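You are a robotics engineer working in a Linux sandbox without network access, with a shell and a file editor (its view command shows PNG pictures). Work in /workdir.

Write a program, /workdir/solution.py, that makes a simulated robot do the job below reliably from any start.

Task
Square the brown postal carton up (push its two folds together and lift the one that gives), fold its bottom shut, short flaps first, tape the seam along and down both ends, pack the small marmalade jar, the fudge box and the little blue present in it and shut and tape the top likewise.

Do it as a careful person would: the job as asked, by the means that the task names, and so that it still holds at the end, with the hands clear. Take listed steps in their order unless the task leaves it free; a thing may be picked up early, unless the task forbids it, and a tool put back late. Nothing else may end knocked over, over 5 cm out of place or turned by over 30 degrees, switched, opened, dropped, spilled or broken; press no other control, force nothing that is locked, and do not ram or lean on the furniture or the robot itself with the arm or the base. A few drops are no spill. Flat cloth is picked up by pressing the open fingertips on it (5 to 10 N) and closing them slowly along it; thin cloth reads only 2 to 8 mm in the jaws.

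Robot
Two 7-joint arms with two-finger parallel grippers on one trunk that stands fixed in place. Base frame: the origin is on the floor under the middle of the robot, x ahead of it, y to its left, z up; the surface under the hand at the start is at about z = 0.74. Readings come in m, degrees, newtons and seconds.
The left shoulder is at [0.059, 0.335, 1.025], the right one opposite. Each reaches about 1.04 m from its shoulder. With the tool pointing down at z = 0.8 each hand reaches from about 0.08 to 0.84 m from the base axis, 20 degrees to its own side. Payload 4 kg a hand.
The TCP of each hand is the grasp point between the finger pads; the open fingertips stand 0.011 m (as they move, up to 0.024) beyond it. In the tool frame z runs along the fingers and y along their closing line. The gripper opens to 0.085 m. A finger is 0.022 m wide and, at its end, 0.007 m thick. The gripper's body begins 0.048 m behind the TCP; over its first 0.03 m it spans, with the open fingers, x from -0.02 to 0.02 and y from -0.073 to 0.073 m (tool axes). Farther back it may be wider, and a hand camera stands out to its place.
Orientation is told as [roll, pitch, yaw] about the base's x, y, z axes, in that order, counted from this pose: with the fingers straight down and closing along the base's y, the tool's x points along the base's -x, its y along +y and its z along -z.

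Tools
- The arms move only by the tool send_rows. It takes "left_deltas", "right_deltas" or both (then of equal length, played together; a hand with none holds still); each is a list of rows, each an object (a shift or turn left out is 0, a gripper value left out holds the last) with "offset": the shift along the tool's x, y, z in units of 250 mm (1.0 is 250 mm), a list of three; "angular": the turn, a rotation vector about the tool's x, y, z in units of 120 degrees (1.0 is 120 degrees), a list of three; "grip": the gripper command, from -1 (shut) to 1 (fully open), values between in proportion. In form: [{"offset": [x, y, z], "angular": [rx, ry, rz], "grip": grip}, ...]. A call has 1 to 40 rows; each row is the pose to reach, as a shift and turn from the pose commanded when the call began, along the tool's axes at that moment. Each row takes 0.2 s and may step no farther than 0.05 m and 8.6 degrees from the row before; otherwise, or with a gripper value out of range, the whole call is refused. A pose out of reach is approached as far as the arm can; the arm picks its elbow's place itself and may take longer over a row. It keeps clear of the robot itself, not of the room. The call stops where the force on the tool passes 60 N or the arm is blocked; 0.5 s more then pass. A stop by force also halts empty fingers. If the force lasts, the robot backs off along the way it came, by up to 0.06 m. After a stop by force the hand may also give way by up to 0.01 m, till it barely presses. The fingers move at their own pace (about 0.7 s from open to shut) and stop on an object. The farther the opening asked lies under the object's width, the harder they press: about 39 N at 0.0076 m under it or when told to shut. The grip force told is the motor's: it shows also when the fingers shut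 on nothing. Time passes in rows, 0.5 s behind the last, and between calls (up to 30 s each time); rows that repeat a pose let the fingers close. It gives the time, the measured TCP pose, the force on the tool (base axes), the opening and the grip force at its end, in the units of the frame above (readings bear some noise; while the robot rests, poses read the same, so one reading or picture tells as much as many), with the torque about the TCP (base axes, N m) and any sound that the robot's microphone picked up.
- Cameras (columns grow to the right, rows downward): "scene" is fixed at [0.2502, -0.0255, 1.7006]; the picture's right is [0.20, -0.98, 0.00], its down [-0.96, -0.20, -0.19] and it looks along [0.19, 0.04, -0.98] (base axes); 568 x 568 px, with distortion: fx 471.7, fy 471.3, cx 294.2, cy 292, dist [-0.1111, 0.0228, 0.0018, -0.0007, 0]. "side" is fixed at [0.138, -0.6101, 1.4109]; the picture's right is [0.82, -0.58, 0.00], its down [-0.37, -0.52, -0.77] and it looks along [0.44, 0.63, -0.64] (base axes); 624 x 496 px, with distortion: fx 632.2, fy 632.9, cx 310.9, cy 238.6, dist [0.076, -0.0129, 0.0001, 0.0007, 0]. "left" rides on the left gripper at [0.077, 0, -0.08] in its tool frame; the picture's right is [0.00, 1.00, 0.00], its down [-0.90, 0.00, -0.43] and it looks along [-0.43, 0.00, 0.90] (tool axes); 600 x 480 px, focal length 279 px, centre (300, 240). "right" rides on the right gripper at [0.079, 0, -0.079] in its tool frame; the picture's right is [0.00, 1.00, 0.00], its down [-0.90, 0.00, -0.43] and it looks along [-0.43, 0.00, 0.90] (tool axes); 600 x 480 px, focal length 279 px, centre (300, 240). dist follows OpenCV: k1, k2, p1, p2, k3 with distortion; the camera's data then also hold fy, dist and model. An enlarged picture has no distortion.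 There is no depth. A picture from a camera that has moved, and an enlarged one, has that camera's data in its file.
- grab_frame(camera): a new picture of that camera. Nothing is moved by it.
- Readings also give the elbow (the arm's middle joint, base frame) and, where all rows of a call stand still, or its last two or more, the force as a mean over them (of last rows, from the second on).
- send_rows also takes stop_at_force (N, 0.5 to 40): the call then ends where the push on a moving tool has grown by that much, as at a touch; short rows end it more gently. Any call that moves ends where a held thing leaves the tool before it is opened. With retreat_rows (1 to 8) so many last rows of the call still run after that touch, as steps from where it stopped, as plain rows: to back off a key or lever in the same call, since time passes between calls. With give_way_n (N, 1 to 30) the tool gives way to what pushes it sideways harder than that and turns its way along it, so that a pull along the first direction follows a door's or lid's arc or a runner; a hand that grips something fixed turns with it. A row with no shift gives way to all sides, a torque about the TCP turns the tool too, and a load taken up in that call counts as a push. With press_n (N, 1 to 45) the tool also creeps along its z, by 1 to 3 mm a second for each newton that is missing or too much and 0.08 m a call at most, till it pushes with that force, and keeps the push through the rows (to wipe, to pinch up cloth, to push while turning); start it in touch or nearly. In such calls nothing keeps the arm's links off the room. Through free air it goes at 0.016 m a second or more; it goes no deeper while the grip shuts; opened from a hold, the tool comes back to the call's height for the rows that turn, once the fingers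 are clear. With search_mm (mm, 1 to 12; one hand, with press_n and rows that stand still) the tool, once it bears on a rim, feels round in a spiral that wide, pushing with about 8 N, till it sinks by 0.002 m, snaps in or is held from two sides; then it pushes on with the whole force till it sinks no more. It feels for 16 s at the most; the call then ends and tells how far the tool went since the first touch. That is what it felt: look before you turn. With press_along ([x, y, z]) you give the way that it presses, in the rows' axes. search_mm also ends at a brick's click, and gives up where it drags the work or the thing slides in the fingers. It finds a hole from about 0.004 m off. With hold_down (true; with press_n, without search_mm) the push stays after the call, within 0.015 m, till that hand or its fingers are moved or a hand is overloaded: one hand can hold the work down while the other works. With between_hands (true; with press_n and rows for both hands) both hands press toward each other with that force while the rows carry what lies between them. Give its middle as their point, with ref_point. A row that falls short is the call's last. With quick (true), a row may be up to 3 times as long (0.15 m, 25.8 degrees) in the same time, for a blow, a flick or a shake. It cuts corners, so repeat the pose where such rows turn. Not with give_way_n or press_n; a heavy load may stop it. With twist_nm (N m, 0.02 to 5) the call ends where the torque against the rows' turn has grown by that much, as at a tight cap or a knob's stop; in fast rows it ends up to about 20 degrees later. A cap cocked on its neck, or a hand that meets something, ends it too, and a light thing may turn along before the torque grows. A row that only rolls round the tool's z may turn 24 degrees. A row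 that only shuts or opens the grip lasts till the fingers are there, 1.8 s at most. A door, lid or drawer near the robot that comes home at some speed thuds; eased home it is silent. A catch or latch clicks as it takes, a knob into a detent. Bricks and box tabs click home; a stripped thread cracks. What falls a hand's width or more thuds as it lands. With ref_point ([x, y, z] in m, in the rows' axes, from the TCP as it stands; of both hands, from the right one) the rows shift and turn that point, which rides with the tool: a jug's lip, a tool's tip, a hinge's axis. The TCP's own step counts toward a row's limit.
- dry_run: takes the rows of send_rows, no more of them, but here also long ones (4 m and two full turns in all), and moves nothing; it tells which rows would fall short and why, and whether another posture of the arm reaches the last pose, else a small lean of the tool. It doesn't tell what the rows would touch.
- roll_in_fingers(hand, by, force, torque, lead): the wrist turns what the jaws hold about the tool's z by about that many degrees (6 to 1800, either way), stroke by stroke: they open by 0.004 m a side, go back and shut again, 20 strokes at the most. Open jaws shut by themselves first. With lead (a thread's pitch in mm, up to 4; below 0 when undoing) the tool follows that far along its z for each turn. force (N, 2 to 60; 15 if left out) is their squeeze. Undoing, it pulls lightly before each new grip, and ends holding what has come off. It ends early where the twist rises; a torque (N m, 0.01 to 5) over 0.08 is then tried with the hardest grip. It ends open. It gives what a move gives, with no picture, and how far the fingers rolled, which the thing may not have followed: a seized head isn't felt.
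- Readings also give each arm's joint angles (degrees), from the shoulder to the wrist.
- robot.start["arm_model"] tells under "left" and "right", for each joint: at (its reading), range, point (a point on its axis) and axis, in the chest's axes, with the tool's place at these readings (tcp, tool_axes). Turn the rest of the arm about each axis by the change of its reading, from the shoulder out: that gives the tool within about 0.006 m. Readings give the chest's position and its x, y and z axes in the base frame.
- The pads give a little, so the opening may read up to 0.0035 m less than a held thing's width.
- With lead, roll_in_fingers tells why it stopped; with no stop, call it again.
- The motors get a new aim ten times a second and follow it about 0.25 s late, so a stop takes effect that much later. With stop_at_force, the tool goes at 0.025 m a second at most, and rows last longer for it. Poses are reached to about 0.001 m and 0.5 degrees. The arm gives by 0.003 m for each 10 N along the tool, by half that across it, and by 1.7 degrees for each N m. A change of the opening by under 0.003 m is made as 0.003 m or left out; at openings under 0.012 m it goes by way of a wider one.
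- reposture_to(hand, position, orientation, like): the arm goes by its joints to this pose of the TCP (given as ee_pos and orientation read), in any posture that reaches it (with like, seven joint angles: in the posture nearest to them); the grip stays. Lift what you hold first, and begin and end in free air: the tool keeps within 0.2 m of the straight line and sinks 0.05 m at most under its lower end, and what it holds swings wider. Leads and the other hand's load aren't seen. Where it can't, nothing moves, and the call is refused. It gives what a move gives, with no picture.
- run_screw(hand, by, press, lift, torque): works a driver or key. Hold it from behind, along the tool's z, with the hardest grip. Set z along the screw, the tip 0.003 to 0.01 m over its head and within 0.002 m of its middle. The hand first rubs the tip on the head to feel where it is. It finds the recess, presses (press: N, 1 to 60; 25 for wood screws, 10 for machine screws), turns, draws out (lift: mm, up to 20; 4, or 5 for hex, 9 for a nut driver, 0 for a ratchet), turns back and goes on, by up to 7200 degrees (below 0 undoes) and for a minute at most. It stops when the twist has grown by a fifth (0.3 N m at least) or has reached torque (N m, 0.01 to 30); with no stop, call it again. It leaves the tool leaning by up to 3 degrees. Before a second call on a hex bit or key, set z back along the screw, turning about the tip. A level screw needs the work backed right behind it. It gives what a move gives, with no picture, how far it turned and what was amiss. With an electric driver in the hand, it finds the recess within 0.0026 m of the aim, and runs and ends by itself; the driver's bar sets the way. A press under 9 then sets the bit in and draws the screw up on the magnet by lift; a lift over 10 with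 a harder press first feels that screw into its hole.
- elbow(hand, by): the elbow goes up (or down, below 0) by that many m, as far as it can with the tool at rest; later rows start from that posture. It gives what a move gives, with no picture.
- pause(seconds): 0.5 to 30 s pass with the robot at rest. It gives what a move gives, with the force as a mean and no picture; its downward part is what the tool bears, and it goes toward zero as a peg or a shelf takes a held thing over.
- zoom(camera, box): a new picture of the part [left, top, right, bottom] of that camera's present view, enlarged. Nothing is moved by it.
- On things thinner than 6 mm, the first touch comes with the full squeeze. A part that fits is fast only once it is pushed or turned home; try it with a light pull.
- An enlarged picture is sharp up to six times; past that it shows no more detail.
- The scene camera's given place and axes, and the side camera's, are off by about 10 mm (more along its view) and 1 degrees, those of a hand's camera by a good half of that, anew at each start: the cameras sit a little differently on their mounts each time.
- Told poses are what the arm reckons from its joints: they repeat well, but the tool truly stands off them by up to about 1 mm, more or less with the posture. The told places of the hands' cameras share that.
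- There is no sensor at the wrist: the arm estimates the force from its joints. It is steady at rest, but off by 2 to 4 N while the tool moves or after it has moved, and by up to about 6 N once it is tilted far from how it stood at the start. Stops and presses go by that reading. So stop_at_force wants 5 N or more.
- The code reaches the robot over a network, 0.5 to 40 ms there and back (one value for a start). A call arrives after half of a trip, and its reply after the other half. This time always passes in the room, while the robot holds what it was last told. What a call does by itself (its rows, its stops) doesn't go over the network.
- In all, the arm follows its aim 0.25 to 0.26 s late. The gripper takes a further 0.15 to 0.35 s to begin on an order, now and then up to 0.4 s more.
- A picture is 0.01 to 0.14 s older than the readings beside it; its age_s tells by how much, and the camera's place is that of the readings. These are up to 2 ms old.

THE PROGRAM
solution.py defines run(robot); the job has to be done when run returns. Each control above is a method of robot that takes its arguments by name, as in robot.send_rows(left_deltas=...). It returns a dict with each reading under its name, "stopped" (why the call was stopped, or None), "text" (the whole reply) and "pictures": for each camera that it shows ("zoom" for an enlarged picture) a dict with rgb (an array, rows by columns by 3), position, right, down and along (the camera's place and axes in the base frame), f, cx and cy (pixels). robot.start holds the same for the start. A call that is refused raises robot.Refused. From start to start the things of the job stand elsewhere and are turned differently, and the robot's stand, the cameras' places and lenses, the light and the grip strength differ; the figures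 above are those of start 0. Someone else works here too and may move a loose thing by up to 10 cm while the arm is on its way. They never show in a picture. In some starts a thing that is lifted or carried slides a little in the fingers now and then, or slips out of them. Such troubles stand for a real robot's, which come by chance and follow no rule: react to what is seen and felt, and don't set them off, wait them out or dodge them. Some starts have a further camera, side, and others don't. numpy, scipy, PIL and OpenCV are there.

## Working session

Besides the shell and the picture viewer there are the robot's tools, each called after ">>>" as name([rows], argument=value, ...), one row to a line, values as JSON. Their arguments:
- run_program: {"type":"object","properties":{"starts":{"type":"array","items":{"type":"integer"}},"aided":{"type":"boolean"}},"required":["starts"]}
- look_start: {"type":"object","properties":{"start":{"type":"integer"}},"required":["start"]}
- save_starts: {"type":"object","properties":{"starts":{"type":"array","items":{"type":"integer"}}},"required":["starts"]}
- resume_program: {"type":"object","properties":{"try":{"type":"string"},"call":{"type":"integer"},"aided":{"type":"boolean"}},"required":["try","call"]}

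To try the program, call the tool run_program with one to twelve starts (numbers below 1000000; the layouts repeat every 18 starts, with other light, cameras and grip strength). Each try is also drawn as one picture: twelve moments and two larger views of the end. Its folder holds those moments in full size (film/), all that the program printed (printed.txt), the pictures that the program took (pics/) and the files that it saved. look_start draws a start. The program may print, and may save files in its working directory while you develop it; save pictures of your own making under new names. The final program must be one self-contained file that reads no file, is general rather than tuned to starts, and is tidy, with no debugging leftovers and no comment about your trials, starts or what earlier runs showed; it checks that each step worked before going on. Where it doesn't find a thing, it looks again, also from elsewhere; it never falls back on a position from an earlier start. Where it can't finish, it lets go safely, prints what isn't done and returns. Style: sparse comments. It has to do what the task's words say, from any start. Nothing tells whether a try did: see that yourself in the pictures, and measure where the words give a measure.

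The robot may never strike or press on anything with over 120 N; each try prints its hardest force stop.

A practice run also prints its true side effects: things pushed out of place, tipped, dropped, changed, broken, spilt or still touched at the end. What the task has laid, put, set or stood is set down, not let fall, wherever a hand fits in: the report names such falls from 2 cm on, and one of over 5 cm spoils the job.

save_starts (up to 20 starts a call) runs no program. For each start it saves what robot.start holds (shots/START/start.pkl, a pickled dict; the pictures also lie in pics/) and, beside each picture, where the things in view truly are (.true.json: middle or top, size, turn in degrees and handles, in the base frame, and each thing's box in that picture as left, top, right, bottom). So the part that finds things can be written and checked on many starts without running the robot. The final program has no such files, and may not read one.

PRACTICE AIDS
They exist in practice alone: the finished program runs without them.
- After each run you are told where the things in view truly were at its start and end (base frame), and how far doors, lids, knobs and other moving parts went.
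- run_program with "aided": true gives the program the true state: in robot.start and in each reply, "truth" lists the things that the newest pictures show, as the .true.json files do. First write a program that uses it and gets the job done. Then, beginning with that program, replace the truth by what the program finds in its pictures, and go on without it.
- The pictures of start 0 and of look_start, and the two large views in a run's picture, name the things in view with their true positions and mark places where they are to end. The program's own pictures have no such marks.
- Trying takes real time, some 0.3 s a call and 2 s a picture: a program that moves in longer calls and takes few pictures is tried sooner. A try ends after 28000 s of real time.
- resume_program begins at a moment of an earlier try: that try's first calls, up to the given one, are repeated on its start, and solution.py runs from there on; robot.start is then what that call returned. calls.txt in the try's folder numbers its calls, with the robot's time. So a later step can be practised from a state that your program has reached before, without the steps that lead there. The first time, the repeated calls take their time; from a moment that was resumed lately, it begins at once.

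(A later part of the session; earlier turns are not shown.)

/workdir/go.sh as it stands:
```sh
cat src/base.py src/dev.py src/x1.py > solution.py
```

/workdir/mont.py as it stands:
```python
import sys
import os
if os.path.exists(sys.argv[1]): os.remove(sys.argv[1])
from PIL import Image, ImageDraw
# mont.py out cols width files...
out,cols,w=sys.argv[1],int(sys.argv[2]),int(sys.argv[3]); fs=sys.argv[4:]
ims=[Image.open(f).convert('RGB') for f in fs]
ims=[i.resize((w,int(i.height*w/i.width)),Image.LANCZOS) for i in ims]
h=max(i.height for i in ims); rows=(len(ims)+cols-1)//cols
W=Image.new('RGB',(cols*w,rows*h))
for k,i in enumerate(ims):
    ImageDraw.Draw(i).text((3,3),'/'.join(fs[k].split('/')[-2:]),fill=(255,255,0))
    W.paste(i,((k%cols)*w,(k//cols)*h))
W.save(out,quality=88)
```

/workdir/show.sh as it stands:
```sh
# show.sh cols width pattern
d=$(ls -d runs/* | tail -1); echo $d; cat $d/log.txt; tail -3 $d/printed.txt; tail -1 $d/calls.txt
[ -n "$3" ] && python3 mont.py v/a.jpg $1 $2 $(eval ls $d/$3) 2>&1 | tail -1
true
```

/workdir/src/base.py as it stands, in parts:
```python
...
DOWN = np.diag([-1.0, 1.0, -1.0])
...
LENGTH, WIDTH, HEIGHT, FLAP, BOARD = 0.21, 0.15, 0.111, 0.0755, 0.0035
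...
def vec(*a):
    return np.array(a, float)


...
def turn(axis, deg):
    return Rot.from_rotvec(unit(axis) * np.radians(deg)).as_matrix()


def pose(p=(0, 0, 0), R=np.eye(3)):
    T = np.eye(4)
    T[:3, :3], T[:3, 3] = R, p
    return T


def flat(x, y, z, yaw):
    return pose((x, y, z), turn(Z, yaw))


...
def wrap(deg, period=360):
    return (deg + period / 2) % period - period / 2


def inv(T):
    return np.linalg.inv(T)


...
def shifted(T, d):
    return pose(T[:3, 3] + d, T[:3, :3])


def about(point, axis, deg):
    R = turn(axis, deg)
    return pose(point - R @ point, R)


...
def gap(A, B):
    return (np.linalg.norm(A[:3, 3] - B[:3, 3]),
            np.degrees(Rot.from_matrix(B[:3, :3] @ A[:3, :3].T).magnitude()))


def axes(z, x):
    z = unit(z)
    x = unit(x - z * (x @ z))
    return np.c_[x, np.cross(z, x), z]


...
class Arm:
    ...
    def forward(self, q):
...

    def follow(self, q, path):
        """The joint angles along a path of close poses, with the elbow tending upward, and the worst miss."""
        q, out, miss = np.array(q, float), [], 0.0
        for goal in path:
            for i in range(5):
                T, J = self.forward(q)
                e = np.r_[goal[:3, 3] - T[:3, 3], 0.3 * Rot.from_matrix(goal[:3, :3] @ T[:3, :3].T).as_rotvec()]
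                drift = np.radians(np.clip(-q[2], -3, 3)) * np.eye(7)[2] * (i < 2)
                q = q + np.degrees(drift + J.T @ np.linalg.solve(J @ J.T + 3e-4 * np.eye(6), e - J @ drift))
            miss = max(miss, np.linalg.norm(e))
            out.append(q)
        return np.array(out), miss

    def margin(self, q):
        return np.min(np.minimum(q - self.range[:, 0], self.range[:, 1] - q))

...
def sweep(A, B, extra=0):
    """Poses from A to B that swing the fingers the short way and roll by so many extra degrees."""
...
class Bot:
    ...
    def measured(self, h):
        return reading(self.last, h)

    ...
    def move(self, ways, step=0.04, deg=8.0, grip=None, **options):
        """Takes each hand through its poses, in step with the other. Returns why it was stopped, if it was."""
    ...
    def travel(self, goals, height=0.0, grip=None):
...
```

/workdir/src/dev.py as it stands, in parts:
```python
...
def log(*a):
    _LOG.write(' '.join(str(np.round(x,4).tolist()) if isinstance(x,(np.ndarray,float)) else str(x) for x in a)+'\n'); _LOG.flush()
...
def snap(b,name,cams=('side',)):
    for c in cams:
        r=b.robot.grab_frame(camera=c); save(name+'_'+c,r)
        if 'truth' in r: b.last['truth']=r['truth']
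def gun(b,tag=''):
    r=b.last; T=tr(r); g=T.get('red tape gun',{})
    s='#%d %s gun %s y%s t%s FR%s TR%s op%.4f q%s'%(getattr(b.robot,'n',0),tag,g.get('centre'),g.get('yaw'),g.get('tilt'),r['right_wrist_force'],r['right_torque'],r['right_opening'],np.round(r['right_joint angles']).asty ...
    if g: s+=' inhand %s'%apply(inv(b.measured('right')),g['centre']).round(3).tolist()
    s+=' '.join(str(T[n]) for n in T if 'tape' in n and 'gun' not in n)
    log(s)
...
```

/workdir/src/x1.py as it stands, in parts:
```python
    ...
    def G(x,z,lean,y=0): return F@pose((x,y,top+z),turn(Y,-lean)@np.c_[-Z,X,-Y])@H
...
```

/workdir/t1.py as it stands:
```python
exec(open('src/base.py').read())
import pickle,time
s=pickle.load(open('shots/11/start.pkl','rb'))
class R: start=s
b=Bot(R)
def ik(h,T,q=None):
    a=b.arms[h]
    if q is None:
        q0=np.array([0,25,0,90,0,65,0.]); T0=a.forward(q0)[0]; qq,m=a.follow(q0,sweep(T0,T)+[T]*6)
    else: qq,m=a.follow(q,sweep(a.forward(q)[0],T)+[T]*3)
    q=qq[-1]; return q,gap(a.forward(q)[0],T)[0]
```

>>> resume_program(try="019_start11", call=93, aided=true)

```text
start 11: the program crashed; ended at 179 s after 10 calls; force stops 0; side effects: parcel back bottom is still touched; parcel front bottom is still touched; parcel gun is still touched; picture: runs/027_start11/film.png
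truly, at the start (base frame, m): brown postal carton middle [0.4, -0.115, 0.742], turned -90.0 degrees; small marmalade jar middle [0.466, 0.098, 0.772], turned -97.0 degrees; brown postal carton inside top [0.35, -0.115, 0.818], turned -90.0 degrees; fudge box middle [0.387, 0.108, 0.76], turned -94.0 degrees; little blue present middle [0.308, 0.118, 0.762], turned -99.0 degrees; brown postal carton back top flap middle [0.494, -0.265, 0.751], turned to 0.0 degrees (shut 90.0, open 0.0); brown postal carton right top flap middle [0.49, -0.295, 0.744], turned to -0.0 degrees (shut 90.0, open 0.0); brown postal carton back wall middle [0.4, -0.265, 0.751], turned to 178.0 degrees (shut 90.0, open 0.0); brown postal carton right wall middle [0.4, -0.295, 0.744], turned to 2.0 degrees (shut 90.0, open 0.0); red present tray middle [0.387, 0.108, 0.746], turned -97.0 degrees; brown postal carton front top flap middle [0.494, -0.115, 0.742], turned to 0.0 degrees (shut 90.0, open 0.0); brown postal carton left top flap middle [0.49, -0.085, 0.748], turned to 0.0 degrees (shut 90.0, open 0.0); brown postal carton back bottom flap middle [0.306, -0.265, 0.751], turned to 0.0 degrees (shut 90.0, open 0.0); brown postal carton left wall middle [0.4, -0.085, 0.748], turned to 2.0 degrees (shut 90.0, open 0.0); brown postal carton right bottom flap middle [0.31, -0.295, 0.744], turned to -0.0 degrees (shut 90.0, open 0.0); carton leaflet middle [0.76, -0.17, 0.873], turned -90.0 degrees
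truly, at the end (base frame, m): brown postal carton middle [0.406, -0.146, 0.871], turned -150.0 degrees; small marmalade jar middle [0.466, 0.098, 0.772], turned -97.0 degrees; brown postal carton inside top [0.444, -0.212, 0.921], turned -150.0 degrees; fudge box middle [0.387, 0.108, 0.76], turned -94.0 degrees; little blue present middle [0.308, 0.118, 0.762], turned -99.0 degrees; brown postal carton right bottom flap middle [0.382, -0.25, 0.916], turned to 101.2 degrees (shut 90.0, open 0.0); brown postal carton back bottom flap middle [0.458, -0.249, 0.929], turned to 86.5 degrees (shut 90.0, open 0.0); red tape gun middle [0.462, -0.444, 0.942], turned -34.0 degrees; brown postal carton front bottom flap middle [0.425, -0.179, 0.929], turned to 86.9 degrees (shut 90.0, open 0.0); brown postal carton right wall middle [0.349, -0.267, 0.871], turned to 87.4 degrees (shut 90.0, open 0.0); brown postal carton back wall middle [0.477, -0.282, 0.871], turned to 92.6 degrees (shut 90.0, open 0.0); brown postal carton left bottom flap middle [0.501, -0.178, 0.914], turned to 103.2 degrees (shut 90.0, open 0.0); brown postal carton left wall middle [0.534, -0.161, 0.871], turned to 87.4 degrees (shut 90.0, open 0.0); brown postal carton right top flap middle [0.349, -0.267, 0.782], turned to 0.0 degrees (shut 90.0, open 0.0); brown postal carton back top flap middle [0.476, -0.282, 0.778], turned to 1.2 degrees (shut 90.0, open 0.0); brown postal carton front top flap middle [0.407, -0.146, 0.778], turned to 0.8 degrees (shut 90.0, open 0.0)
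truly, parts that move: brown postal carton back top flap turns from 90 (shut) to 0 (open) degrees: 0 at the start, 0 to 1.5 on the way, 1.2 at the end; brown postal carton right top flap turns from 90 (shut) to 0 (open) degrees: -0 at the start, -0 to -0 on the way, 0 at the end; brown postal carton back wall turns from 90 (shut) to 0 (open) degrees: 178 at the start, 92.6 to 178 on the way, 92.6 at the end; brown postal carton right wall turns from 90 (shut) to 0 (open) degrees: 2 at the start, 2 to 87.4 on the way, 87.4 at the end; brown postal carton front top flap turns from 90 (shut) to 0 (open) degrees: 0 at the start, 0 to 0.8 on the way, 0.8 at the end; brown postal carton left top flap turns from 90 (shut) to 0 (open) degrees: 0 at the start, 0 to 0 on the way, 0 at the end; brown postal carton back bottom flap turns from 90 (shut) to 0 (open) degrees: 0 at the start, 0 to 86.5 on the way, 86.5 at the end; brown postal carton left wall turns from 90 (shut) to 0 (open) degrees: 2 at the start, 2 to 87.4 on the way, 87.4 at the end
Traceback (most recent call last):
  File "solution.py", line 342, in run
    b.travel({'right':G(0,-0.05,0,-0.2)}); snap(b,'g1',('right','side')); gun(b)
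    ~~~~~~~~^^^^^^^^^^^^^^^^^^^^^^^^^^^^^
  File "solution.py", line 273, in travel
    why = self.move(ways, step=0.048, deg=8.5, grip=grip)
  File "solution.py", line 240, in move
    raise Trouble("a pose is out of reach: " + short)
<run_path>.Trouble: a pose is out of reach: row 1 (row 1: joint 6 at its end (1 is at the shoulder); short by 0.019 m and 5.0 degrees)
```

```bash
cd /workdir; bash show.sh 3 500 '[a-d]*side.png'
```

```text
runs/027_start11
#3  gun [0.42, -0.509, 0.769] y0.0 t0 FR[0.7, -0.1, 0.3] TR[-0.07, 0.13, -0.02] op0.0220 q[-28, 36, 5, 119, -6, 26, 37] inhand [0.036, -0.018, 0.004]
#5  gun [0.424, -0.465, 0.869] y-30.0 t47 FR[-0.8, -0.2, -3.9] TR[0.1, -0.02, -0.15] op0.0220 q[-17, 51, 17, 75, -11, 102, 5] inhand [0.036, -0.018, 0.006]
#6  gun [0.424, -0.465, 0.918] y-30.0 t47 FR[-0.5, -0.5, -3.0] TR[0.08, -0.02, -0.16] op0.0220 q[-17, 47, 17, 72, -10, 108, 5] inhand [0.036, -0.018, 0.006]
   #7  !right hand out of reach, approached as far as the arm can:row 4 (row 4: joint 6 at its end (1 is at the shoulder); short by 0.021 m and 5.0 degrees)
   #8  !right hand out of reach, approached as far as the arm can:row 1 (row 1: joint 6 at its end (1 is at the shoulder); short by 0.021 m and 5.0 degrees)
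   #9  !right hand out of reach, approached as far as the arm can:row 1 (row 1: joint 6 at its end (1 is at the shoulder); short by 0.02 m and 5.0 degrees)
   #10  !right hand out of reach, approached as far as the arm can:row 1 (row 1: joint 6 at its end (1 is at the shoulder); short by 0.019 m and 5.0 degrees)
  File "solution.py", line 240, in move
    raise Trouble("a pose is out of reach: " + short)
<run_path>.Trouble: a pose is out of reach: row 1 (row 1: joint 6 at its end (1 is at the shoulder); short by 0.019 m and 5.0 degrees)
103 179.3 s send_rows
ValueError: max() iterable argument is emptyls: cannot access 'runs/027_start11/[a-d]*side.png': No such file or directory
```

View /workdir/v/a.jpg

```text
The path /workdir/v/a.jpg does not exist. Please provide a valid path.
```

```bash
cd /workdir
python3 - <<'E'
s=open('src/x1.py').read()
s=s.replace("    b.travel({'right':G(0,-0.05,0,-0.2)})","    T=b.cmd['right']; b.move({'right':shifted(about(T[:3,3],Z,-50)@T,0.04*Z)}); gun(b)\n    b.travel({'right':G(-0.1,-0.05,0,-0.2)})")
open('src/x1.py','w').write(s)
E
sh go.sh
```

```text
(no output)
```

>>> resume_program(try="019_start11", call=93, aided=true)

```text
start 11: the program crashed; ended at 182 s after 11 calls; force stops 0; side effects: parcel back bottom is still touched; parcel front bottom is still touched; parcel gun is still touched; picture: runs/028_start11/film.png
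truly, at the start (base frame, m): brown postal carton middle [0.4, -0.115, 0.742], turned -90.0 degrees; small marmalade jar middle [0.466, 0.098, 0.772], turned -97.0 degrees; brown postal carton inside top [0.35, -0.115, 0.818], turned -90.0 degrees; fudge box middle [0.387, 0.108, 0.76], turned -94.0 degrees; little blue present middle [0.308, 0.118, 0.762], turned -99.0 degrees; brown postal carton back top flap middle [0.494, -0.265, 0.751], turned to 0.0 degrees (shut 90.0, open 0.0); brown postal carton right top flap middle [0.49, -0.295, 0.744], turned to -0.0 degrees (shut 90.0, open 0.0); brown postal carton back wall middle [0.4, -0.265, 0.751], turned to 178.0 degrees (shut 90.0, open 0.0); brown postal carton right wall middle [0.4, -0.295, 0.744], turned to 2.0 degrees (shut 90.0, open 0.0); red present tray middle [0.387, 0.108, 0.746], turned -97.0 degrees; brown postal carton front top flap middle [0.494, -0.115, 0.742], turned to 0.0 degrees (shut 90.0, open 0.0); brown postal carton left top flap middle [0.49, -0.085, 0.748], turned to 0.0 degrees (shut 90.0, open 0.0); brown postal carton back bottom flap middle [0.306, -0.265, 0.751], turned to 0.0 degrees (shut 90.0, open 0.0); brown postal carton left wall middle [0.4, -0.085, 0.748], turned to 2.0 degrees (shut 90.0, open 0.0); brown postal carton right bottom flap middle [0.31, -0.295, 0.744], turned to -0.0 degrees (shut 90.0, open 0.0); carton leaflet middle [0.76, -0.17, 0.873], turned -90.0 degrees
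truly, at the end (base frame, m): brown postal carton middle [0.406, -0.146, 0.871], turned -150.0 degrees; small marmalade jar middle [0.466, 0.098, 0.772], turned -97.0 degrees; brown postal carton inside top [0.444, -0.212, 0.921], turned -150.0 degrees; fudge box middle [0.387, 0.108, 0.76], turned -94.0 degrees; little blue present middle [0.308, 0.118, 0.762], turned -99.0 degrees; brown postal carton right bottom flap middle [0.382, -0.25, 0.916], turned to 101.2 degrees (shut 90.0, open 0.0); brown postal carton back bottom flap middle [0.458, -0.249, 0.929], turned to 86.7 degrees (shut 90.0, open 0.0); red tape gun middle [0.469, -0.441, 0.995], turned -75.0 degrees; brown postal carton front bottom flap middle [0.425, -0.179, 0.929], turned to 87.1 degrees (shut 90.0, open 0.0); brown postal carton right wall middle [0.349, -0.267, 0.871], turned to 87.4 degrees (shut 90.0, open 0.0); brown postal carton back wall middle [0.477, -0.282, 0.871], turned to 92.6 degrees (shut 90.0, open 0.0); brown postal carton left bottom flap middle [0.501, -0.178, 0.914], turned to 103.2 degrees (shut 90.0, open 0.0); brown postal carton left wall middle [0.534, -0.161, 0.871], turned to 87.4 degrees (shut 90.0, open 0.0); brown postal carton right top flap middle [0.348, -0.267, 0.782], turned to 0.0 degrees (shut 90.0, open 0.0); brown postal carton back top flap middle [0.476, -0.282, 0.778], turned to 1.2 degrees (shut 90.0, open 0.0); brown postal carton front top flap middle [0.407, -0.146, 0.778], turned to 0.8 degrees (shut 90.0, open 0.0)
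truly, parts that move: brown postal carton back top flap turns from 90 (shut) to 0 (open) degrees: 0 at the start, 0 to 1.4 on the way, 1.2 at the end; brown postal carton right top flap turns from 90 (shut) to 0 (open) degrees: -0 at the start, -0 to -0 on the way, 0 at the end; brown postal carton back wall turns from 90 (shut) to 0 (open) degrees: 178 at the start, 92.6 to 178 on the way, 92.6 at the end; brown postal carton right wall turns from 90 (shut) to 0 (open) degrees: 2 at the start, 2 to 87.4 on the way, 87.4 at the end; brown postal carton front top flap turns from 90 (shut) to 0 (open) degrees: 0 at the start, 0 to 0.8 on the way, 0.8 at the end; brown postal carton left top flap turns from 90 (shut) to 0 (open) degrees: 0 at the start, 0 to 0 on the way, 0 at the end; brown postal carton back bottom flap turns from 90 (shut) to 0 (open) degrees: 0 at the start, 0 to 86.7 on the way, 86.7 at the end; brown postal carton left wall turns from 90 (shut) to 0 (open) degrees: 2 at the start, 2 to 87.4 on the way, 87.4 at the end
Traceback (most recent call last):
  File "solution.py", line 343, in run
    b.travel({'right':G(-0.1,-0.05,0,-0.2)}); snap(b,'g1',('right','side')); gun(b)
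    ~~~~~~~~^^^^^^^^^^^^^^^^^^^^^^^^^^^^^^^^
  File "solution.py", line 273, in travel
    why = self.move(ways, step=0.048, deg=8.5, grip=grip)
  File "solution.py", line 240, in move
    raise Trouble("a pose is out of reach: " + short)
<run_path>.Trouble: a pose is out of reach: row 1 (row 1: joint 6 at its end (1 is at the shoulder); short by 0.015 m and 6.0 degrees)
```

```bash
cd /workdir; bash show.sh 3 500 '[a-d]*side.png' | sed 's/bw=93//; s/lbf.*rw=87//'
```

```text
runs/028_start11
#3  gun [0.42, -0.509, 0.769] y0.0 t0 FR[0.1, 0.3, 1.4] TR[-0.02, 0.22, -0.16] op0.0220 q[-28, 36, 5, 119, -6, 26, 37] inhand [0.036, -0.018, 0.004]
#5  gun [0.424, -0.465, 0.869] y-30.0 t47 FR[-1.4, -1.2, -2.5] TR[0.17, -0.21, -0.27] op0.0220 q[-17, 51, 17, 74, -11, 102, 5] inhand [0.036, -0.018, 0.006]
#6  gun [0.424, -0.466, 0.919] y-30.0 t47 FR[-1.0, -2.2, -2.7] TR[0.25, -0.1, -0.35] op0.0220 q[-17, 47, 17, 72, -10, 108, 5] inhand [0.036, -0.018, 0.005]
#7  gun [0.418, -0.488, 0.959] y-80.0 t47 FR[1.6, -0.7, -2.3] TR[0.07, 0.05, -0.03] op0.0220 q[-28, 37, 27, 85, -34, 104, -20] inhand [0.035, -0.018, 0.006]
   #8  !right hand out of reach, approached as far as the arm can:row 6 (row 6: joint 6 at its end (1 is at the shoulder); short by 0.004 m and 2.0 degrees)
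   #9  !right hand out of reach, approached as far as the arm can:row 1 (row 1: joint 6 at its end (1 is at the shoulder); short by 0.018 m and 8.0 degrees)
   #10  !right hand out of reach, approached as far as the arm can:row 1 (row 1: joint 6 at its end (1 is at the shoulder); short by 0.016 m and 6.0 degrees)
   #11  !right hand out of reach, approached as far as the arm can:row 1 (row 1: joint 6 at its end (1 is at the shoulder); short by 0.015 m and 6.0 degrees)
  File "solution.py", line 240, in move
    raise Trouble("a pose is out of reach: " + short)
<run_path>.Trouble: a pose is out of reach: row 1 (row 1: joint 6 at its end (1 is at the shoulder); short by 0.015 m and 6.0 degrees)
104 181.5 s send_rows
ValueError: max() iterable argument is emptyls: cannot access 'runs/028_start11/[a-d]*side.png': No such file or directory
```

View /workdir/v/a.jpg

```text
The path /workdir/v/a.jpg does not exist. Please provide a valid path.
```

```bash
cd /workdir
python3 - <<'E'
s=open('src/base.py').read()
s=s.replace('''    def follow(self, q, path):
        """The joint angles along a path of close poses, with the elbow tending upward, and the worst miss."""''','''    def follow(self, q, path, elbow=None):
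        """The joint angles along a path of close poses, the third tending to the elbow's, and the worst miss."""''')
s=s.replace("np.clip(-q[2], -3, 3)) * np.eye(7)[2] * (i < 2)","np.clip((elbow or 0) - q[2], -5, 5)) * np.eye(7)[2] * (i < 2 and elbow is not None)")
s=s.replace('''    def margin(self, q):''','''    def posture(self, T, elbow):
        q = vec(0, 25, 0, 90, 0, 65, 0)
        return wrap(self.follow(q, sweep(self.forward(q)[0], T) + [T] * 15, elbow)[0][-1])

    def margin(self, q):''')
s+='''
    def reposture(self, h, T, elbow=-15):
        self.last = self.robot.reposture_to(
            hand=h, position=T[:3, 3].tolist(), like=self.arms[h].posture(T, elbow).tolist(),
            orientation=Rot.from_matrix(T[:3, :3] @ DOWN).as_euler("xyz", degrees=True).tolist())
        self.cmd[h] = self.measured(h) if self.last["stopped"] else T
        return self.last["stopped"]
'''
open('src/base.py','w').write(s)
s=open('src/x1.py').read()
a=s.index("    T=b.cmd['right']; b.move"); e=s.index("; snap(b,'g1'")
s=s[:a]+"    b.reposture('right',G(-0.1,-0.05,0,-0.2),-40); log(b.last['clock'],gap(b.cmd['right'],b.measured('right')))"+s[e:]
open('src/x1.py','w').write(s)
E
sh go.sh
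```

```text
(no output)
```

>>> resume_program(try="019_start11", call=93, aided=true)

```text
start 11: the program crashed; ended at 175 s after 7 calls; force stops 0; side effects: parcel back bottom is still touched; parcel front bottom is still touched; parcel gun is still touched; picture: runs/029_start11/film.png
truly, at the start (base frame, m): brown postal carton middle [0.4, -0.115, 0.742], turned -90.0 degrees; small marmalade jar middle [0.466, 0.098, 0.772], turned -97.0 degrees; brown postal carton inside top [0.35, -0.115, 0.818], turned -90.0 degrees; fudge box middle [0.387, 0.108, 0.76], turned -94.0 degrees; little blue present middle [0.308, 0.118, 0.762], turned -99.0 degrees; brown postal carton back top flap middle [0.494, -0.265, 0.751], turned to 0.0 degrees (shut 90.0, open 0.0); brown postal carton right top flap middle [0.49, -0.295, 0.744], turned to -0.0 degrees (shut 90.0, open 0.0); brown postal carton back wall middle [0.4, -0.265, 0.751], turned to 178.0 degrees (shut 90.0, open 0.0); brown postal carton right wall middle [0.4, -0.295, 0.744], turned to 2.0 degrees (shut 90.0, open 0.0); red present tray middle [0.387, 0.108, 0.746], turned -97.0 degrees; brown postal carton front top flap middle [0.494, -0.115, 0.742], turned to 0.0 degrees (shut 90.0, open 0.0); brown postal carton left top flap middle [0.49, -0.085, 0.748], turned to 0.0 degrees (shut 90.0, open 0.0); brown postal carton back bottom flap middle [0.306, -0.265, 0.751], turned to 0.0 degrees (shut 90.0, open 0.0); brown postal carton left wall middle [0.4, -0.085, 0.748], turned to 2.0 degrees (shut 90.0, open 0.0); brown postal carton right bottom flap middle [0.31, -0.295, 0.744], turned to -0.0 degrees (shut 90.0, open 0.0); carton leaflet middle [0.76, -0.17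, 0.873], turned -90.0 degrees
truly, at the end (base frame, m): brown postal carton middle [0.406, -0.146, 0.871], turned -150.0 degrees; small marmalade jar middle [0.466, 0.098, 0.772], turned -97.0 degrees; brown postal carton inside top [0.444, -0.212, 0.921], turned -150.0 degrees; fudge box middle [0.387, 0.108, 0.76], turned -94.0 degrees; little blue present middle [0.308, 0.118, 0.762], turned -99.0 degrees; brown postal carton right bottom flap middle [0.382, -0.25, 0.916], turned to 101.2 degrees (shut 90.0, open 0.0); brown postal carton back bottom flap middle [0.458, -0.249, 0.93], turned to 86.4 degrees (shut 90.0, open 0.0); red tape gun middle [0.424, -0.465, 0.918], turned -30.0 degrees; brown postal carton front bottom flap middle [0.425, -0.179, 0.929], turned to 86.9 degrees (shut 90.0, open 0.0); brown postal carton right wall middle [0.349, -0.267, 0.871], turned to 87.4 degrees (shut 90.0, open 0.0); brown postal carton back wall middle [0.477, -0.282, 0.871], turned to 92.6 degrees (shut 90.0, open 0.0); brown postal carton left bottom flap middle [0.501, -0.178, 0.914], turned to 103.2 degrees (shut 90.0, open 0.0); brown postal carton left wall middle [0.534, -0.161, 0.871], turned to 87.4 degrees (shut 90.0, open 0.0); brown postal carton right top flap middle [0.349, -0.267, 0.782], turned to 0.0 degrees (shut 90.0, open 0.0); brown postal carton back top flap middle [0.476, -0.282, 0.778], turned to 1.3 degrees (shut 90.0, open 0.0); brown postal carton front top flap middle [0.407, -0.146, 0.778], turned to 0.7 degrees (shut 90.0, open 0.0)
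truly, parts that move: brown postal carton back top flap turns from 90 (shut) to 0 (open) degrees: 0 at the start, 0 to 1.4 on the way, 1.3 at the end; brown postal carton right top flap turns from 90 (shut) to 0 (open) degrees: -0 at the start, -0 to -0 on the way, 0 at the end; brown postal carton back wall turns from 90 (shut) to 0 (open) degrees: 178 at the start, 92.6 to 178 on the way, 92.6 at the end; brown postal carton right wall turns from 90 (shut) to 0 (open) degrees: 2 at the start, 2 to 87.4 on the way, 87.4 at the end; brown postal carton front top flap turns from 90 (shut) to 0 (open) degrees: 0 at the start, 0 to 0.7 on the way, 0.7 at the end; brown postal carton left top flap turns from 90 (shut) to 0 (open) degrees: 0 at the start, 0 to 0 on the way, 0 at the end; brown postal carton back bottom flap turns from 90 (shut) to 0 (open) degrees: 0 at the start, 0 to 86.4 on the way, 86.4 at the end; brown postal carton left wall turns from 90 (shut) to 0 (open) degrees: 2 at the start, 2 to 87.4 on the way, 87.4 at the end
Traceback (most recent call last):
  File "solution.py", line 353, in run
    b.reposture('right',G(-0.1,-0.05,0,-0.2),-40); log(b.last['clock'],gap(b.cmd['right'],b.measured('right'))); snap(b,'g1',('right','side')); gun(b)
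    ~~~~~~~~~~~^^^^^^^^^^^^^^^^^^^^^^^^^^^^^^^^^^
  File "solution.py", line 283, in reposture
    self.last = self.robot.reposture_to(
                ~~~~~~~~~~~~~~~~~~~~~~~^
  File "solution.py", line 309, in f
    r=getattr(s.r,k)(**kw); s.n+=1
Refused: it found no way there; nothing moved
```

```bash
cd /workdir; bash show.sh 3 500 '[a-d]*side.png' | sed 's/bw=93//; s/lbf.*rw=87//'
```

```text
runs/029_start11
#3  gun [0.42, -0.509, 0.769] y0.0 t0 FR[0.7, -0.1, 0.3] TR[-0.07, 0.13, -0.02] op0.0220 q[-28, 36, 5, 119, -6, 26, 37] inhand [0.036, -0.018, 0.004]
#5  gun [0.424, -0.465, 0.869] y-30.0 t47 FR[-0.8, -0.2, -3.9] TR[0.1, -0.02, -0.15] op0.0220 q[-17, 51, 17, 75, -11, 102, 5] inhand [0.036, -0.018, 0.006]
#6  gun [0.424, -0.465, 0.918] y-30.0 t47 FR[-0.5, -0.5, -3.0] TR[0.08, -0.02, -0.16] op0.0220 q[-17, 47, 17, 72, -10, 108, 5] inhand [0.036, -0.018, 0.006]
Refused: it found no way there; nothing moved
99 174.9 s send_rows
ValueError: max() iterable argument is emptyls: cannot access 'runs/029_start11/[a-d]*side.png': No such file or directory
```

View /workdir/v/a.jpg

```text
The path /workdir/v/a.jpg does not exist. Please provide a valid path.
```

```bash
cd /workdir; cat > t2.py <<'E'
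exec(open('t1.py').read())
a=b.arms['right']
top=FLAP+HEIGHT+BOARD
H=pose((-0.178,0.034,0.004),axes(-Z,X))
for al in (30,14):
  F=flat(0.4415,-0.214,0.74,al)
  def G(x,z,lean,y=0): return F@pose((x,y,top+z),turn(Y,-lean)@np.c_[-Z,X,-Y])@H
  for k in ((-0.1,-0.05,0,-0.2),(0.085,0.02,0),(0.14,-.055,-20),(-.12,-.05,52)):
    for el in (0,-20,-40,-60):
        q=a.posture(G(*k),el); print(al,k,el,q.round(),np.round(gap(a.forward(q)[0],G(*k)),3))
E
python3 t2.py
```

```text
30 (-0.1, -0.05, 0, -0.2) 0 [-32.  69.  -0.  43. -55. 145. -49.] [0. 0.]
30 (-0.1, -0.05, 0, -0.2) -20 [-38.  71. -20.  42. -44. 139. -57.] [0. 0.]
30 (-0.1, -0.05, 0, -0.2) -40 [-43.  74. -40.  42. -33. 134. -66.] [0. 0.]
30 (-0.1, -0.05, 0, -0.2) -60 [-47.  79. -60.  42. -21. 130. -76.] [0. 0.]
30 (0.085, 0.02, 0) 0 [ -9.  58.  -0.  54. -73. 125. -62.] [0. 0.]
30 (0.085, 0.02, 0) -20 [-16.  60. -20.  54. -60. 117. -66.] [0. 0.]
30 (0.085, 0.02, 0) -40 [-23.  64. -40.  53. -47. 109. -72.] [0. 0.]
30 (0.085, 0.02, 0) -60 [-28.  70. -60.  53. -32. 103. -80.] [0. 0.]
30 (0.14, -0.055, -20) 0 [  -3.   90.    0.    0.  -90.  123. -110.] [0.003 0.533]
30 (0.14, -0.055, -20) -20 [  -3.   90.  -20.   -0.  -70.  123. -110.] [0.003 0.531]
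30 (0.14, -0.055, -20) -40 [  -3.   91.  -40.   -1.  -50.  123. -110.] [0.003 0.525]
30 (0.14, -0.055, -20) -60 [  -2.   91.  -60.   -1.  -30.  123. -110.] [0.003 0.518]
30 (-0.12, -0.05, 52) 0 [-40.  48.  -0. 110. -22. 111.  44.] [0. 0.]
30 (-0.12, -0.05, 52) -20 [-53.  50. -20. 110. -20. 106.  30.] [0. 0.]
30 (-0.12, -0.05, 52) -40 [-66.  57. -40. 109. -16. 101.  15.] [0. 0.]
30 (-0.12, -0.05, 52) -60 [-76.  68. -60. 109. -10.  96.  -4.] [0. 0.]
14 (-0.1, -0.05, 0, -0.2) 0 [-42.  57.   0.  73. -47. 130. -34.] [0. 0.]
14 (-0.1, -0.05, 0, -0.2) -20 [-52.  59. -20.  72. -40. 122. -44.] [0. 0.]
14 (-0.1, -0.05, 0, -0.2) -40 [-61.  64. -40.  72. -32. 115. -56.] [0. 0.]
14 (-0.1, -0.05, 0, -0.2) -60 [-67.  72. -60.  71. -21. 109. -68.] [0. 0.]
14 (0.085, 0.02, 0) 0 [-16.  51.  -0.  71. -74. 115. -55.] [0. 0.]
14 (0.085, 0.02, 0) -20 [-25.  53. -20.  70. -63. 105. -59.] [0. 0.]
14 (0.085, 0.02, 0) -40 [-34.  57. -40.  70. -51.  96. -65.] [0. 0.]
14 (0.085, 0.02, 0) -60 [-40.  65. -60.  69. -36.  87. -74.] [0. 0.]
14 (0.14, -0.055, -20) 0 [-11.  73.  -0.  38. -80. 113. -86.] [0. 0.]
14 (0.14, -0.055, -20) -20 [-16.  75. -20.  38. -63. 106. -89.] [0. 0.]
14 (0.14, -0.055, -20) -40 [-21.  78. -40.  37. -46. 100. -93.] [0. 0.]
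14 (0.14, -0.055, -20) -60 [-24.  82. -60.  37. -28.  96. -99.] [0. 0.]
14 (-0.12, -0.05, 52) 0 [-48.  44.   0. 129. -28.  97.  48.] [0. 0.]
14 (-0.12, -0.05, 52) -20 [-62.  46. -20. 128. -27.  90.  36.] [0. 0.]
14 (-0.12, -0.05, 52) -40 [-76.  53. -40. 128. -23.  83.  21.] [0. 0.]
14 (-0.12, -0.05, 52) -60 [-87.  66. -60. 127. -15.  76.   1.] [0. 0.]
```

```bash
cd /workdir; cat > t2.py <<'E'
exec(open('t1.py').read())
a=b.arms['right']
H=pose((-0.178,0.034,0.004),axes(-Z,X))
for al in (0,-30):
  for p in ((0.38,-0.45),(0.42,-0.42)):
    T=flat(*p,0.97,al)@pose(R=np.c_[-Z,X,-Y])@H
    q=a.posture(T,-45); print(al,p,q.round())
    q0=vec(-17, 47, 17, 72, -10, 108, 5)
    print(np.array([(a.forward(q0+t*(q-q0))[0]@inv(H))[[0,1,2,2],[3,3,3,2]] for t in np.linspace(0,1,7)]).T.round(2))
E
python3 t2.py
python3 - <<'E'
s=open('src/x1.py').read()
s=s.replace("G(-0.1,-0.05,0,-0.2),-40)","flat(0.42,-0.42,0.97,-30)@pose(R=np.c_[-Z,X,-Y])@H,-50)")
open('src/x1.py','w').write(s)
s=open('src/base.py').read()
s=s.replace('''            orientation=Rot.from_matrix(T[:3, :3] @ DOWN).as_euler("xyz", degrees=True).tolist())''','''            orientation=Rot.from_matrix(T[:3, :3] @ turn(Y, 1e-3) @ DOWN).as_euler("xyz", degrees=True).tolist())''')
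open('src/base.py','w').write(s)
E
sh go.sh
```

```text
0 (0.38, -0.45) [-73.  54. -45.  78. -40. 111. -63.]
[[ 0.49  0.46  0.45  0.43  0.42  0.4   0.38]
 [-0.56 -0.54 -0.52 -0.5  -0.48 -0.46 -0.45]
 [ 0.82  0.8   0.81  0.82  0.86  0.91  0.97]
 [ 0.7   0.64  0.55  0.43  0.3   0.15  0.  ]]
0 (0.42, -0.42) [-68.  54. -45.  76. -43. 107. -64.]
[[ 0.49  0.47  0.46  0.45  0.44  0.43  0.42]
 [-0.56 -0.54 -0.51 -0.48 -0.46 -0.43 -0.42]
 [ 0.82  0.8   0.8   0.82  0.85  0.9   0.97]
 [ 0.7   0.65  0.57  0.45  0.31  0.16  0.  ]]
-30 (0.38, -0.45) [-93.  43. -45. 101. -52.  91. -52.]
[[ 0.49  0.45  0.43  0.41  0.4   0.39  0.38]
 [-0.56 -0.55 -0.53 -0.51 -0.49 -0.47 -0.45]
 [ 0.82  0.8   0.8   0.82  0.86  0.91  0.97]
 [ 0.7   0.65  0.56  0.44  0.3   0.15  0.  ]]
-30 (0.42, -0.42) [-87.  42. -45. 103. -56.  86. -51.]
[[ 0.49  0.46  0.45  0.44  0.43  0.43  0.42]
 [-0.56 -0.54 -0.52 -0.49 -0.47 -0.44 -0.42]
 [ 0.82  0.8   0.8   0.82  0.86  0.91  0.97]
 [ 0.7   0.66  0.57  0.45  0.3   0.15  0.  ]]
```

>>> resume_program(try="019_start11", call=93, aided=true)

```text
start 11: the program ran to its end; ended at 235 s after 39 calls; force stops 0; side effects: parcel front bottom is still touched; parcel gun is still touched; picture: runs/030_start11/film.png
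truly, at the start (base frame, m): brown postal carton middle [0.4, -0.115, 0.742], turned -90.0 degrees; small marmalade jar middle [0.466, 0.098, 0.772], turned -97.0 degrees; brown postal carton inside top [0.35, -0.115, 0.818], turned -90.0 degrees; fudge box middle [0.387, 0.108, 0.76], turned -94.0 degrees; little blue present middle [0.308, 0.118, 0.762], turned -99.0 degrees; brown postal carton back top flap middle [0.494, -0.265, 0.751], turned to 0.0 degrees (shut 90.0, open 0.0); brown postal carton right top flap middle [0.49, -0.295, 0.744], turned to -0.0 degrees (shut 90.0, open 0.0); brown postal carton back wall middle [0.4, -0.265, 0.751], turned to 178.0 degrees (shut 90.0, open 0.0); brown postal carton right wall middle [0.4, -0.295, 0.744], turned to 2.0 degrees (shut 90.0, open 0.0); red present tray middle [0.387, 0.108, 0.746], turned -97.0 degrees; brown postal carton front top flap middle [0.494, -0.115, 0.742], turned to 0.0 degrees (shut 90.0, open 0.0); brown postal carton left top flap middle [0.49, -0.085, 0.748], turned to 0.0 degrees (shut 90.0, open 0.0); brown postal carton back bottom flap middle [0.306, -0.265, 0.751], turned to 0.0 degrees (shut 90.0, open 0.0); brown postal carton left wall middle [0.4, -0.085, 0.748], turned to 2.0 degrees (shut 90.0, open 0.0); brown postal carton right bottom flap middle [0.31, -0.295, 0.744], turned to -0.0 degrees (shut 90.0, open 0.0); carton leaflet middle [0.76, -0.17, 0.873], turned -90.0 degrees
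truly, at the end (base frame, m): brown postal carton middle [0.407, -0.147, 0.871], turned -150.0 degrees; small marmalade jar middle [0.466, 0.098, 0.772], turned -97.0 degrees; brown postal carton inside top [0.445, -0.214, 0.921], turned -150.0 degrees; fudge box middle [0.387, 0.108, 0.76], turned -94.0 degrees; little blue present middle [0.308, 0.118, 0.762], turned -99.0 degrees; brown postal carton front bottom flap middle [0.426, -0.18, 0.926], turned to 91.1 degrees (shut 90.0, open 0.0); red tape gun middle [0.31, -0.286, 1.053], turned 42.0 degrees; brown postal carton left bottom flap middle [0.505, -0.178, 0.906], turned to 116.8 degrees (shut 90.0, open 0.0); brown postal carton back bottom flap middle [0.459, -0.251, 0.927], turned to 90.6 degrees (shut 90.0, open 0.0); brown postal carton left wall middle [0.535, -0.163, 0.871], turned to 87.4 degrees (shut 90.0, open 0.0); brown postal carton right bottom flap middle [0.383, -0.251, 0.916], turned to 101.2 degrees (shut 90.0, open 0.0); brown postal carton back wall middle [0.477, -0.284, 0.871], turned to 92.6 degrees (shut 90.0, open 0.0); brown postal carton front top flap middle [0.407, -0.147, 0.778], turned to -0.6 degrees (shut 90.0, open 0.0); brown postal carton right wall middle [0.35, -0.269, 0.871], turned to 87.4 degrees (shut 90.0, open 0.0); brown postal carton back top flap middle [0.477, -0.282, 0.778], turned to 2.6 degrees (shut 90.0, open 0.0); brown postal carton right top flap middle [0.349, -0.268, 0.782], turned to 0.0 degrees (shut 90.0, open 0.0)
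truly, parts that move: brown postal carton back top flap turns from 90 (shut) to 0 (open) degrees: 0 at the start, 0 to 3 on the way, 2.6 at the end; brown postal carton right top flap turns from 90 (shut) to 0 (open) degrees: -0 at the start, -0 to -0 on the way, 0 at the end; brown postal carton back wall turns from 90 (shut) to 0 (open) degrees: 178 at the start, 92.6 to 178 on the way, 92.6 at the end; brown postal carton right wall turns from 90 (shut) to 0 (open) degrees: 2 at the start, 2 to 87.4 on the way, 87.4 at the end; brown postal carton front top flap turns from 90 (shut) to 0 (open) degrees: 0 at the start, -1 to 1.9 on the way, -0.6 at the end; brown postal carton left top flap turns from 90 (shut) to 0 (open) degrees: 0 at the start, 0 to 0 on the way, 0 at the end; brown postal carton back bottom flap turns from 90 (shut) to 0 (open) degrees: 0 at the start, 0 to 90.6 on the way, 90.6 at the end; brown postal carton left wall turns from 90 (shut) to 0 (open) degrees: 2 at the start, 2 to 87.4 on the way, 87.4 at the end
```

```bash
cd /workdir; bash show.sh 3 500 '[a-d]*side.png' | sed 's/bw=93//; s/lbf.*rw=87//'
```

```text
runs/030_start11
#3  gun [0.42, -0.509, 0.769] y0.0 t0 FR[0.1, 0.3, 1.4] TR[-0.02, 0.22, -0.16] op0.0220 q[-28, 36, 5, 119, -6, 26, 37] inhand [0.036, -0.018, 0.004]
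#5  gun [0.424, -0.465, 0.869] y-30.0 t47 FR[-1.4, -0.8, -2.1] TR[0.11, -0.23, -0.23] op0.0220 q[-17, 51, 17, 74, -11, 102, 6] inhand [0.036, -0.018, 0.005]
#6  gun [0.425, -0.466, 0.919] y-30.0 t47 FR[-0.6, -1.7, -2.7] TR[0.22, -0.08, -0.25] op0.0220 q[-17, 47, 17, 72, -10, 108, 5] inhand [0.037, -0.017, 0.005]
179.2 (np.float64(0.0003054528575510321), np.float64(0.20000000000000354))
#9  gun [0.465, -0.444, 1.112] y57.0 t92 FR[0.3, -2.8, -3.4] TR[-0.21, -0.15, 0.01] op0.0220 q[-89, 43, -48, 103, -55, 85, -52] inhand [0.036, -0.017, 0.006]
#10 [0.085, 0.02, 0.0] C[0.406, -0.146, 0.871] y-150.0 t90 bbf=87  fbf=87  FL[1, 2, 11] FR[-2, -2, -2] g[36, -18, 6]
   #11  !heard:rip
#11 [0.085, 0.0075, 5.0] C[0.406, -0.146, 0.871] y-150.0 t90 bbf=91  fbf=90  FL[1, 2, 8] FR[-3, -2, 6] g[36, -18, 6]
   #12  !heard:rip, rip
#12 [0.02, 0.0075, 5.0] C[0.406, -0.146, 0.871] y-150.0 t90 bbf=91  fbf=90  FL[1, 2, 8] FR[-2, -2, 7] g[36, -17, 6]
   q [24, 25, -43, 106, 44, 24, -35] [-37, 62, -52, 72, -37, 102, -63]
#16 held C[0.407, -0.147, 0.871] y-150.0 t90 bbf=91 btf=3  fbf=90  FL[0, 5, 15] FR[-2, -3, 7] g[35, -17, 6]
   #17  !heard:rip, rip, rip, rip
#17 [-0.08, 0.0055, 35.0] C[0.407, -0.148, 0.871] y-150.0 t90 bbf=91 btf=3  fbf=91  FL[0, 4, 15] FR[-2, -4, 2] g[35, -18, 5]
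   #18  !heard:rip
#18 [-0.1015, 0.0035, 42.0] C[0.407, -0.148, 0.871] y-150.0 t90 bbf=91 btf=3  fbf=91  FL[0, 4, 15] FR[-2, -2, 6] g[35, -18, 4]
#19 [-0.1017, 0.0003, 44.2222] C[0.407, -0.148, 0.871] y-150.0 t90 bbf=91 btf=3  fbf=91  FL[0, 4, 15] FR[-3, -4, 8] g[34, -18, 4]
#20 [-0.1019, -0.0002, 47.0] C[0.407, -0.148, 0.871] y-150.0 t90 bbf=91 btf=3  fbf=91  FL[0, 4, 14] FR[-3, -2, 9] g[34, -18, 5]
#21 [-0.102, -0.0011, 49.7778] C[0.407, -0.148, 0.871] y-150.0 t90 bbf=91 btf=3  fbf=91  FL[0, 4, 15] FR[-2, -3, 7] g[34, -19, 4]
#22 [-0.106, -0.008, 52.0] C[0.407, -0.148, 0.871] y-150.0 t90 bbf=91 btf=3  fbf=91  FL[0, 4, 15] FR[-3, -3, 7] g[33, -20, 5]
#23 [-0.106, -0.02, 52.0] C[0.407, -0.148, 0.871] y-150.0 t90 bbf=91 btf=3  fbf=91  FL[0, 4, 15] FR[-3, -5, 8] g[30, -22, 4]
   #24  !heard:rip
#24 [-0.106, -0.04, 52.0] C[0.407, -0.148, 0.871] y-150.0 t90 bbf=91 btf=3  fbf=91  FL[0, 4, 15] FR[-3, -4, 7] g[28, -27, 4]
   #25  !heard:rip
#25 [-0.106, -0.055, 52.0] C[0.407, -0.148, 0.871] y-150.0 t90 bbf=91 btf=3  fbf=91  FL[0, 4, 15] FR[-4, -4, 9]
   q [19, 33, -42, 102, 45, 22, -27] [-75, 71, -64, 108, -9, 94, -5]
#28 [-0.122, -0.08, 50.0] C[0.407, -0.147, 0.871] y-150.0 t90 bbf=91 btf=3  fbf=91  FL[0, 5, 15] FR[-1, -6, 13]
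#29 [-0.122, -0.08, 40.0] C[0.407, -0.147, 0.871] y-150.0 t90 bbf=91 btf=3  fbf=91  FL[0, 5, 15] FR[-4, -5, 16]
#30 [-0.122, -0.08, 35.0] C[0.407, -0.147, 0.871] y-150.0 t90 bbf=91 btf=3  fbf=91  FL[0, 5, 15] FR[-3, -4, 17]
#31 [-0.1235, -0.08, 30.0] C[0.407, -0.147, 0.871] y-150.0 t90 bbf=91 btf=3  fbf=91  FL[0, 4, 15] FR[-4, -5, 23]
#32 [-0.1252, -0.08, 25.0] C[0.407, -0.147, 0.871] y-150.0 t90 bbf=91 btf=3  fbf=91  FL[0, 4, 14] FR[-6, -4, 28]
#33 [-0.1269, -0.08, 20.0] C[0.407, -0.147, 0.871] y-150.0 t90 bbf=91  fbf=91  FL[0, 4, 14] FR[-4, -6, 34]
#34 [-0.1297, -0.08, 10.0] C[0.406, -0.144, 0.871] y-150.0 t90 bbf=91  fbf=91  FL[-1, 8, 16] FR[-8, -15, 51]
#37 [-0.1685, -0.05, 20.0] C[0.407, -0.147, 0.871] y-150.0 t90 bbf=91 btf=3  fbf=91  FL[0, 5, 14] FR[-3, -3, 7]
132 234.6 s grab_frame
```

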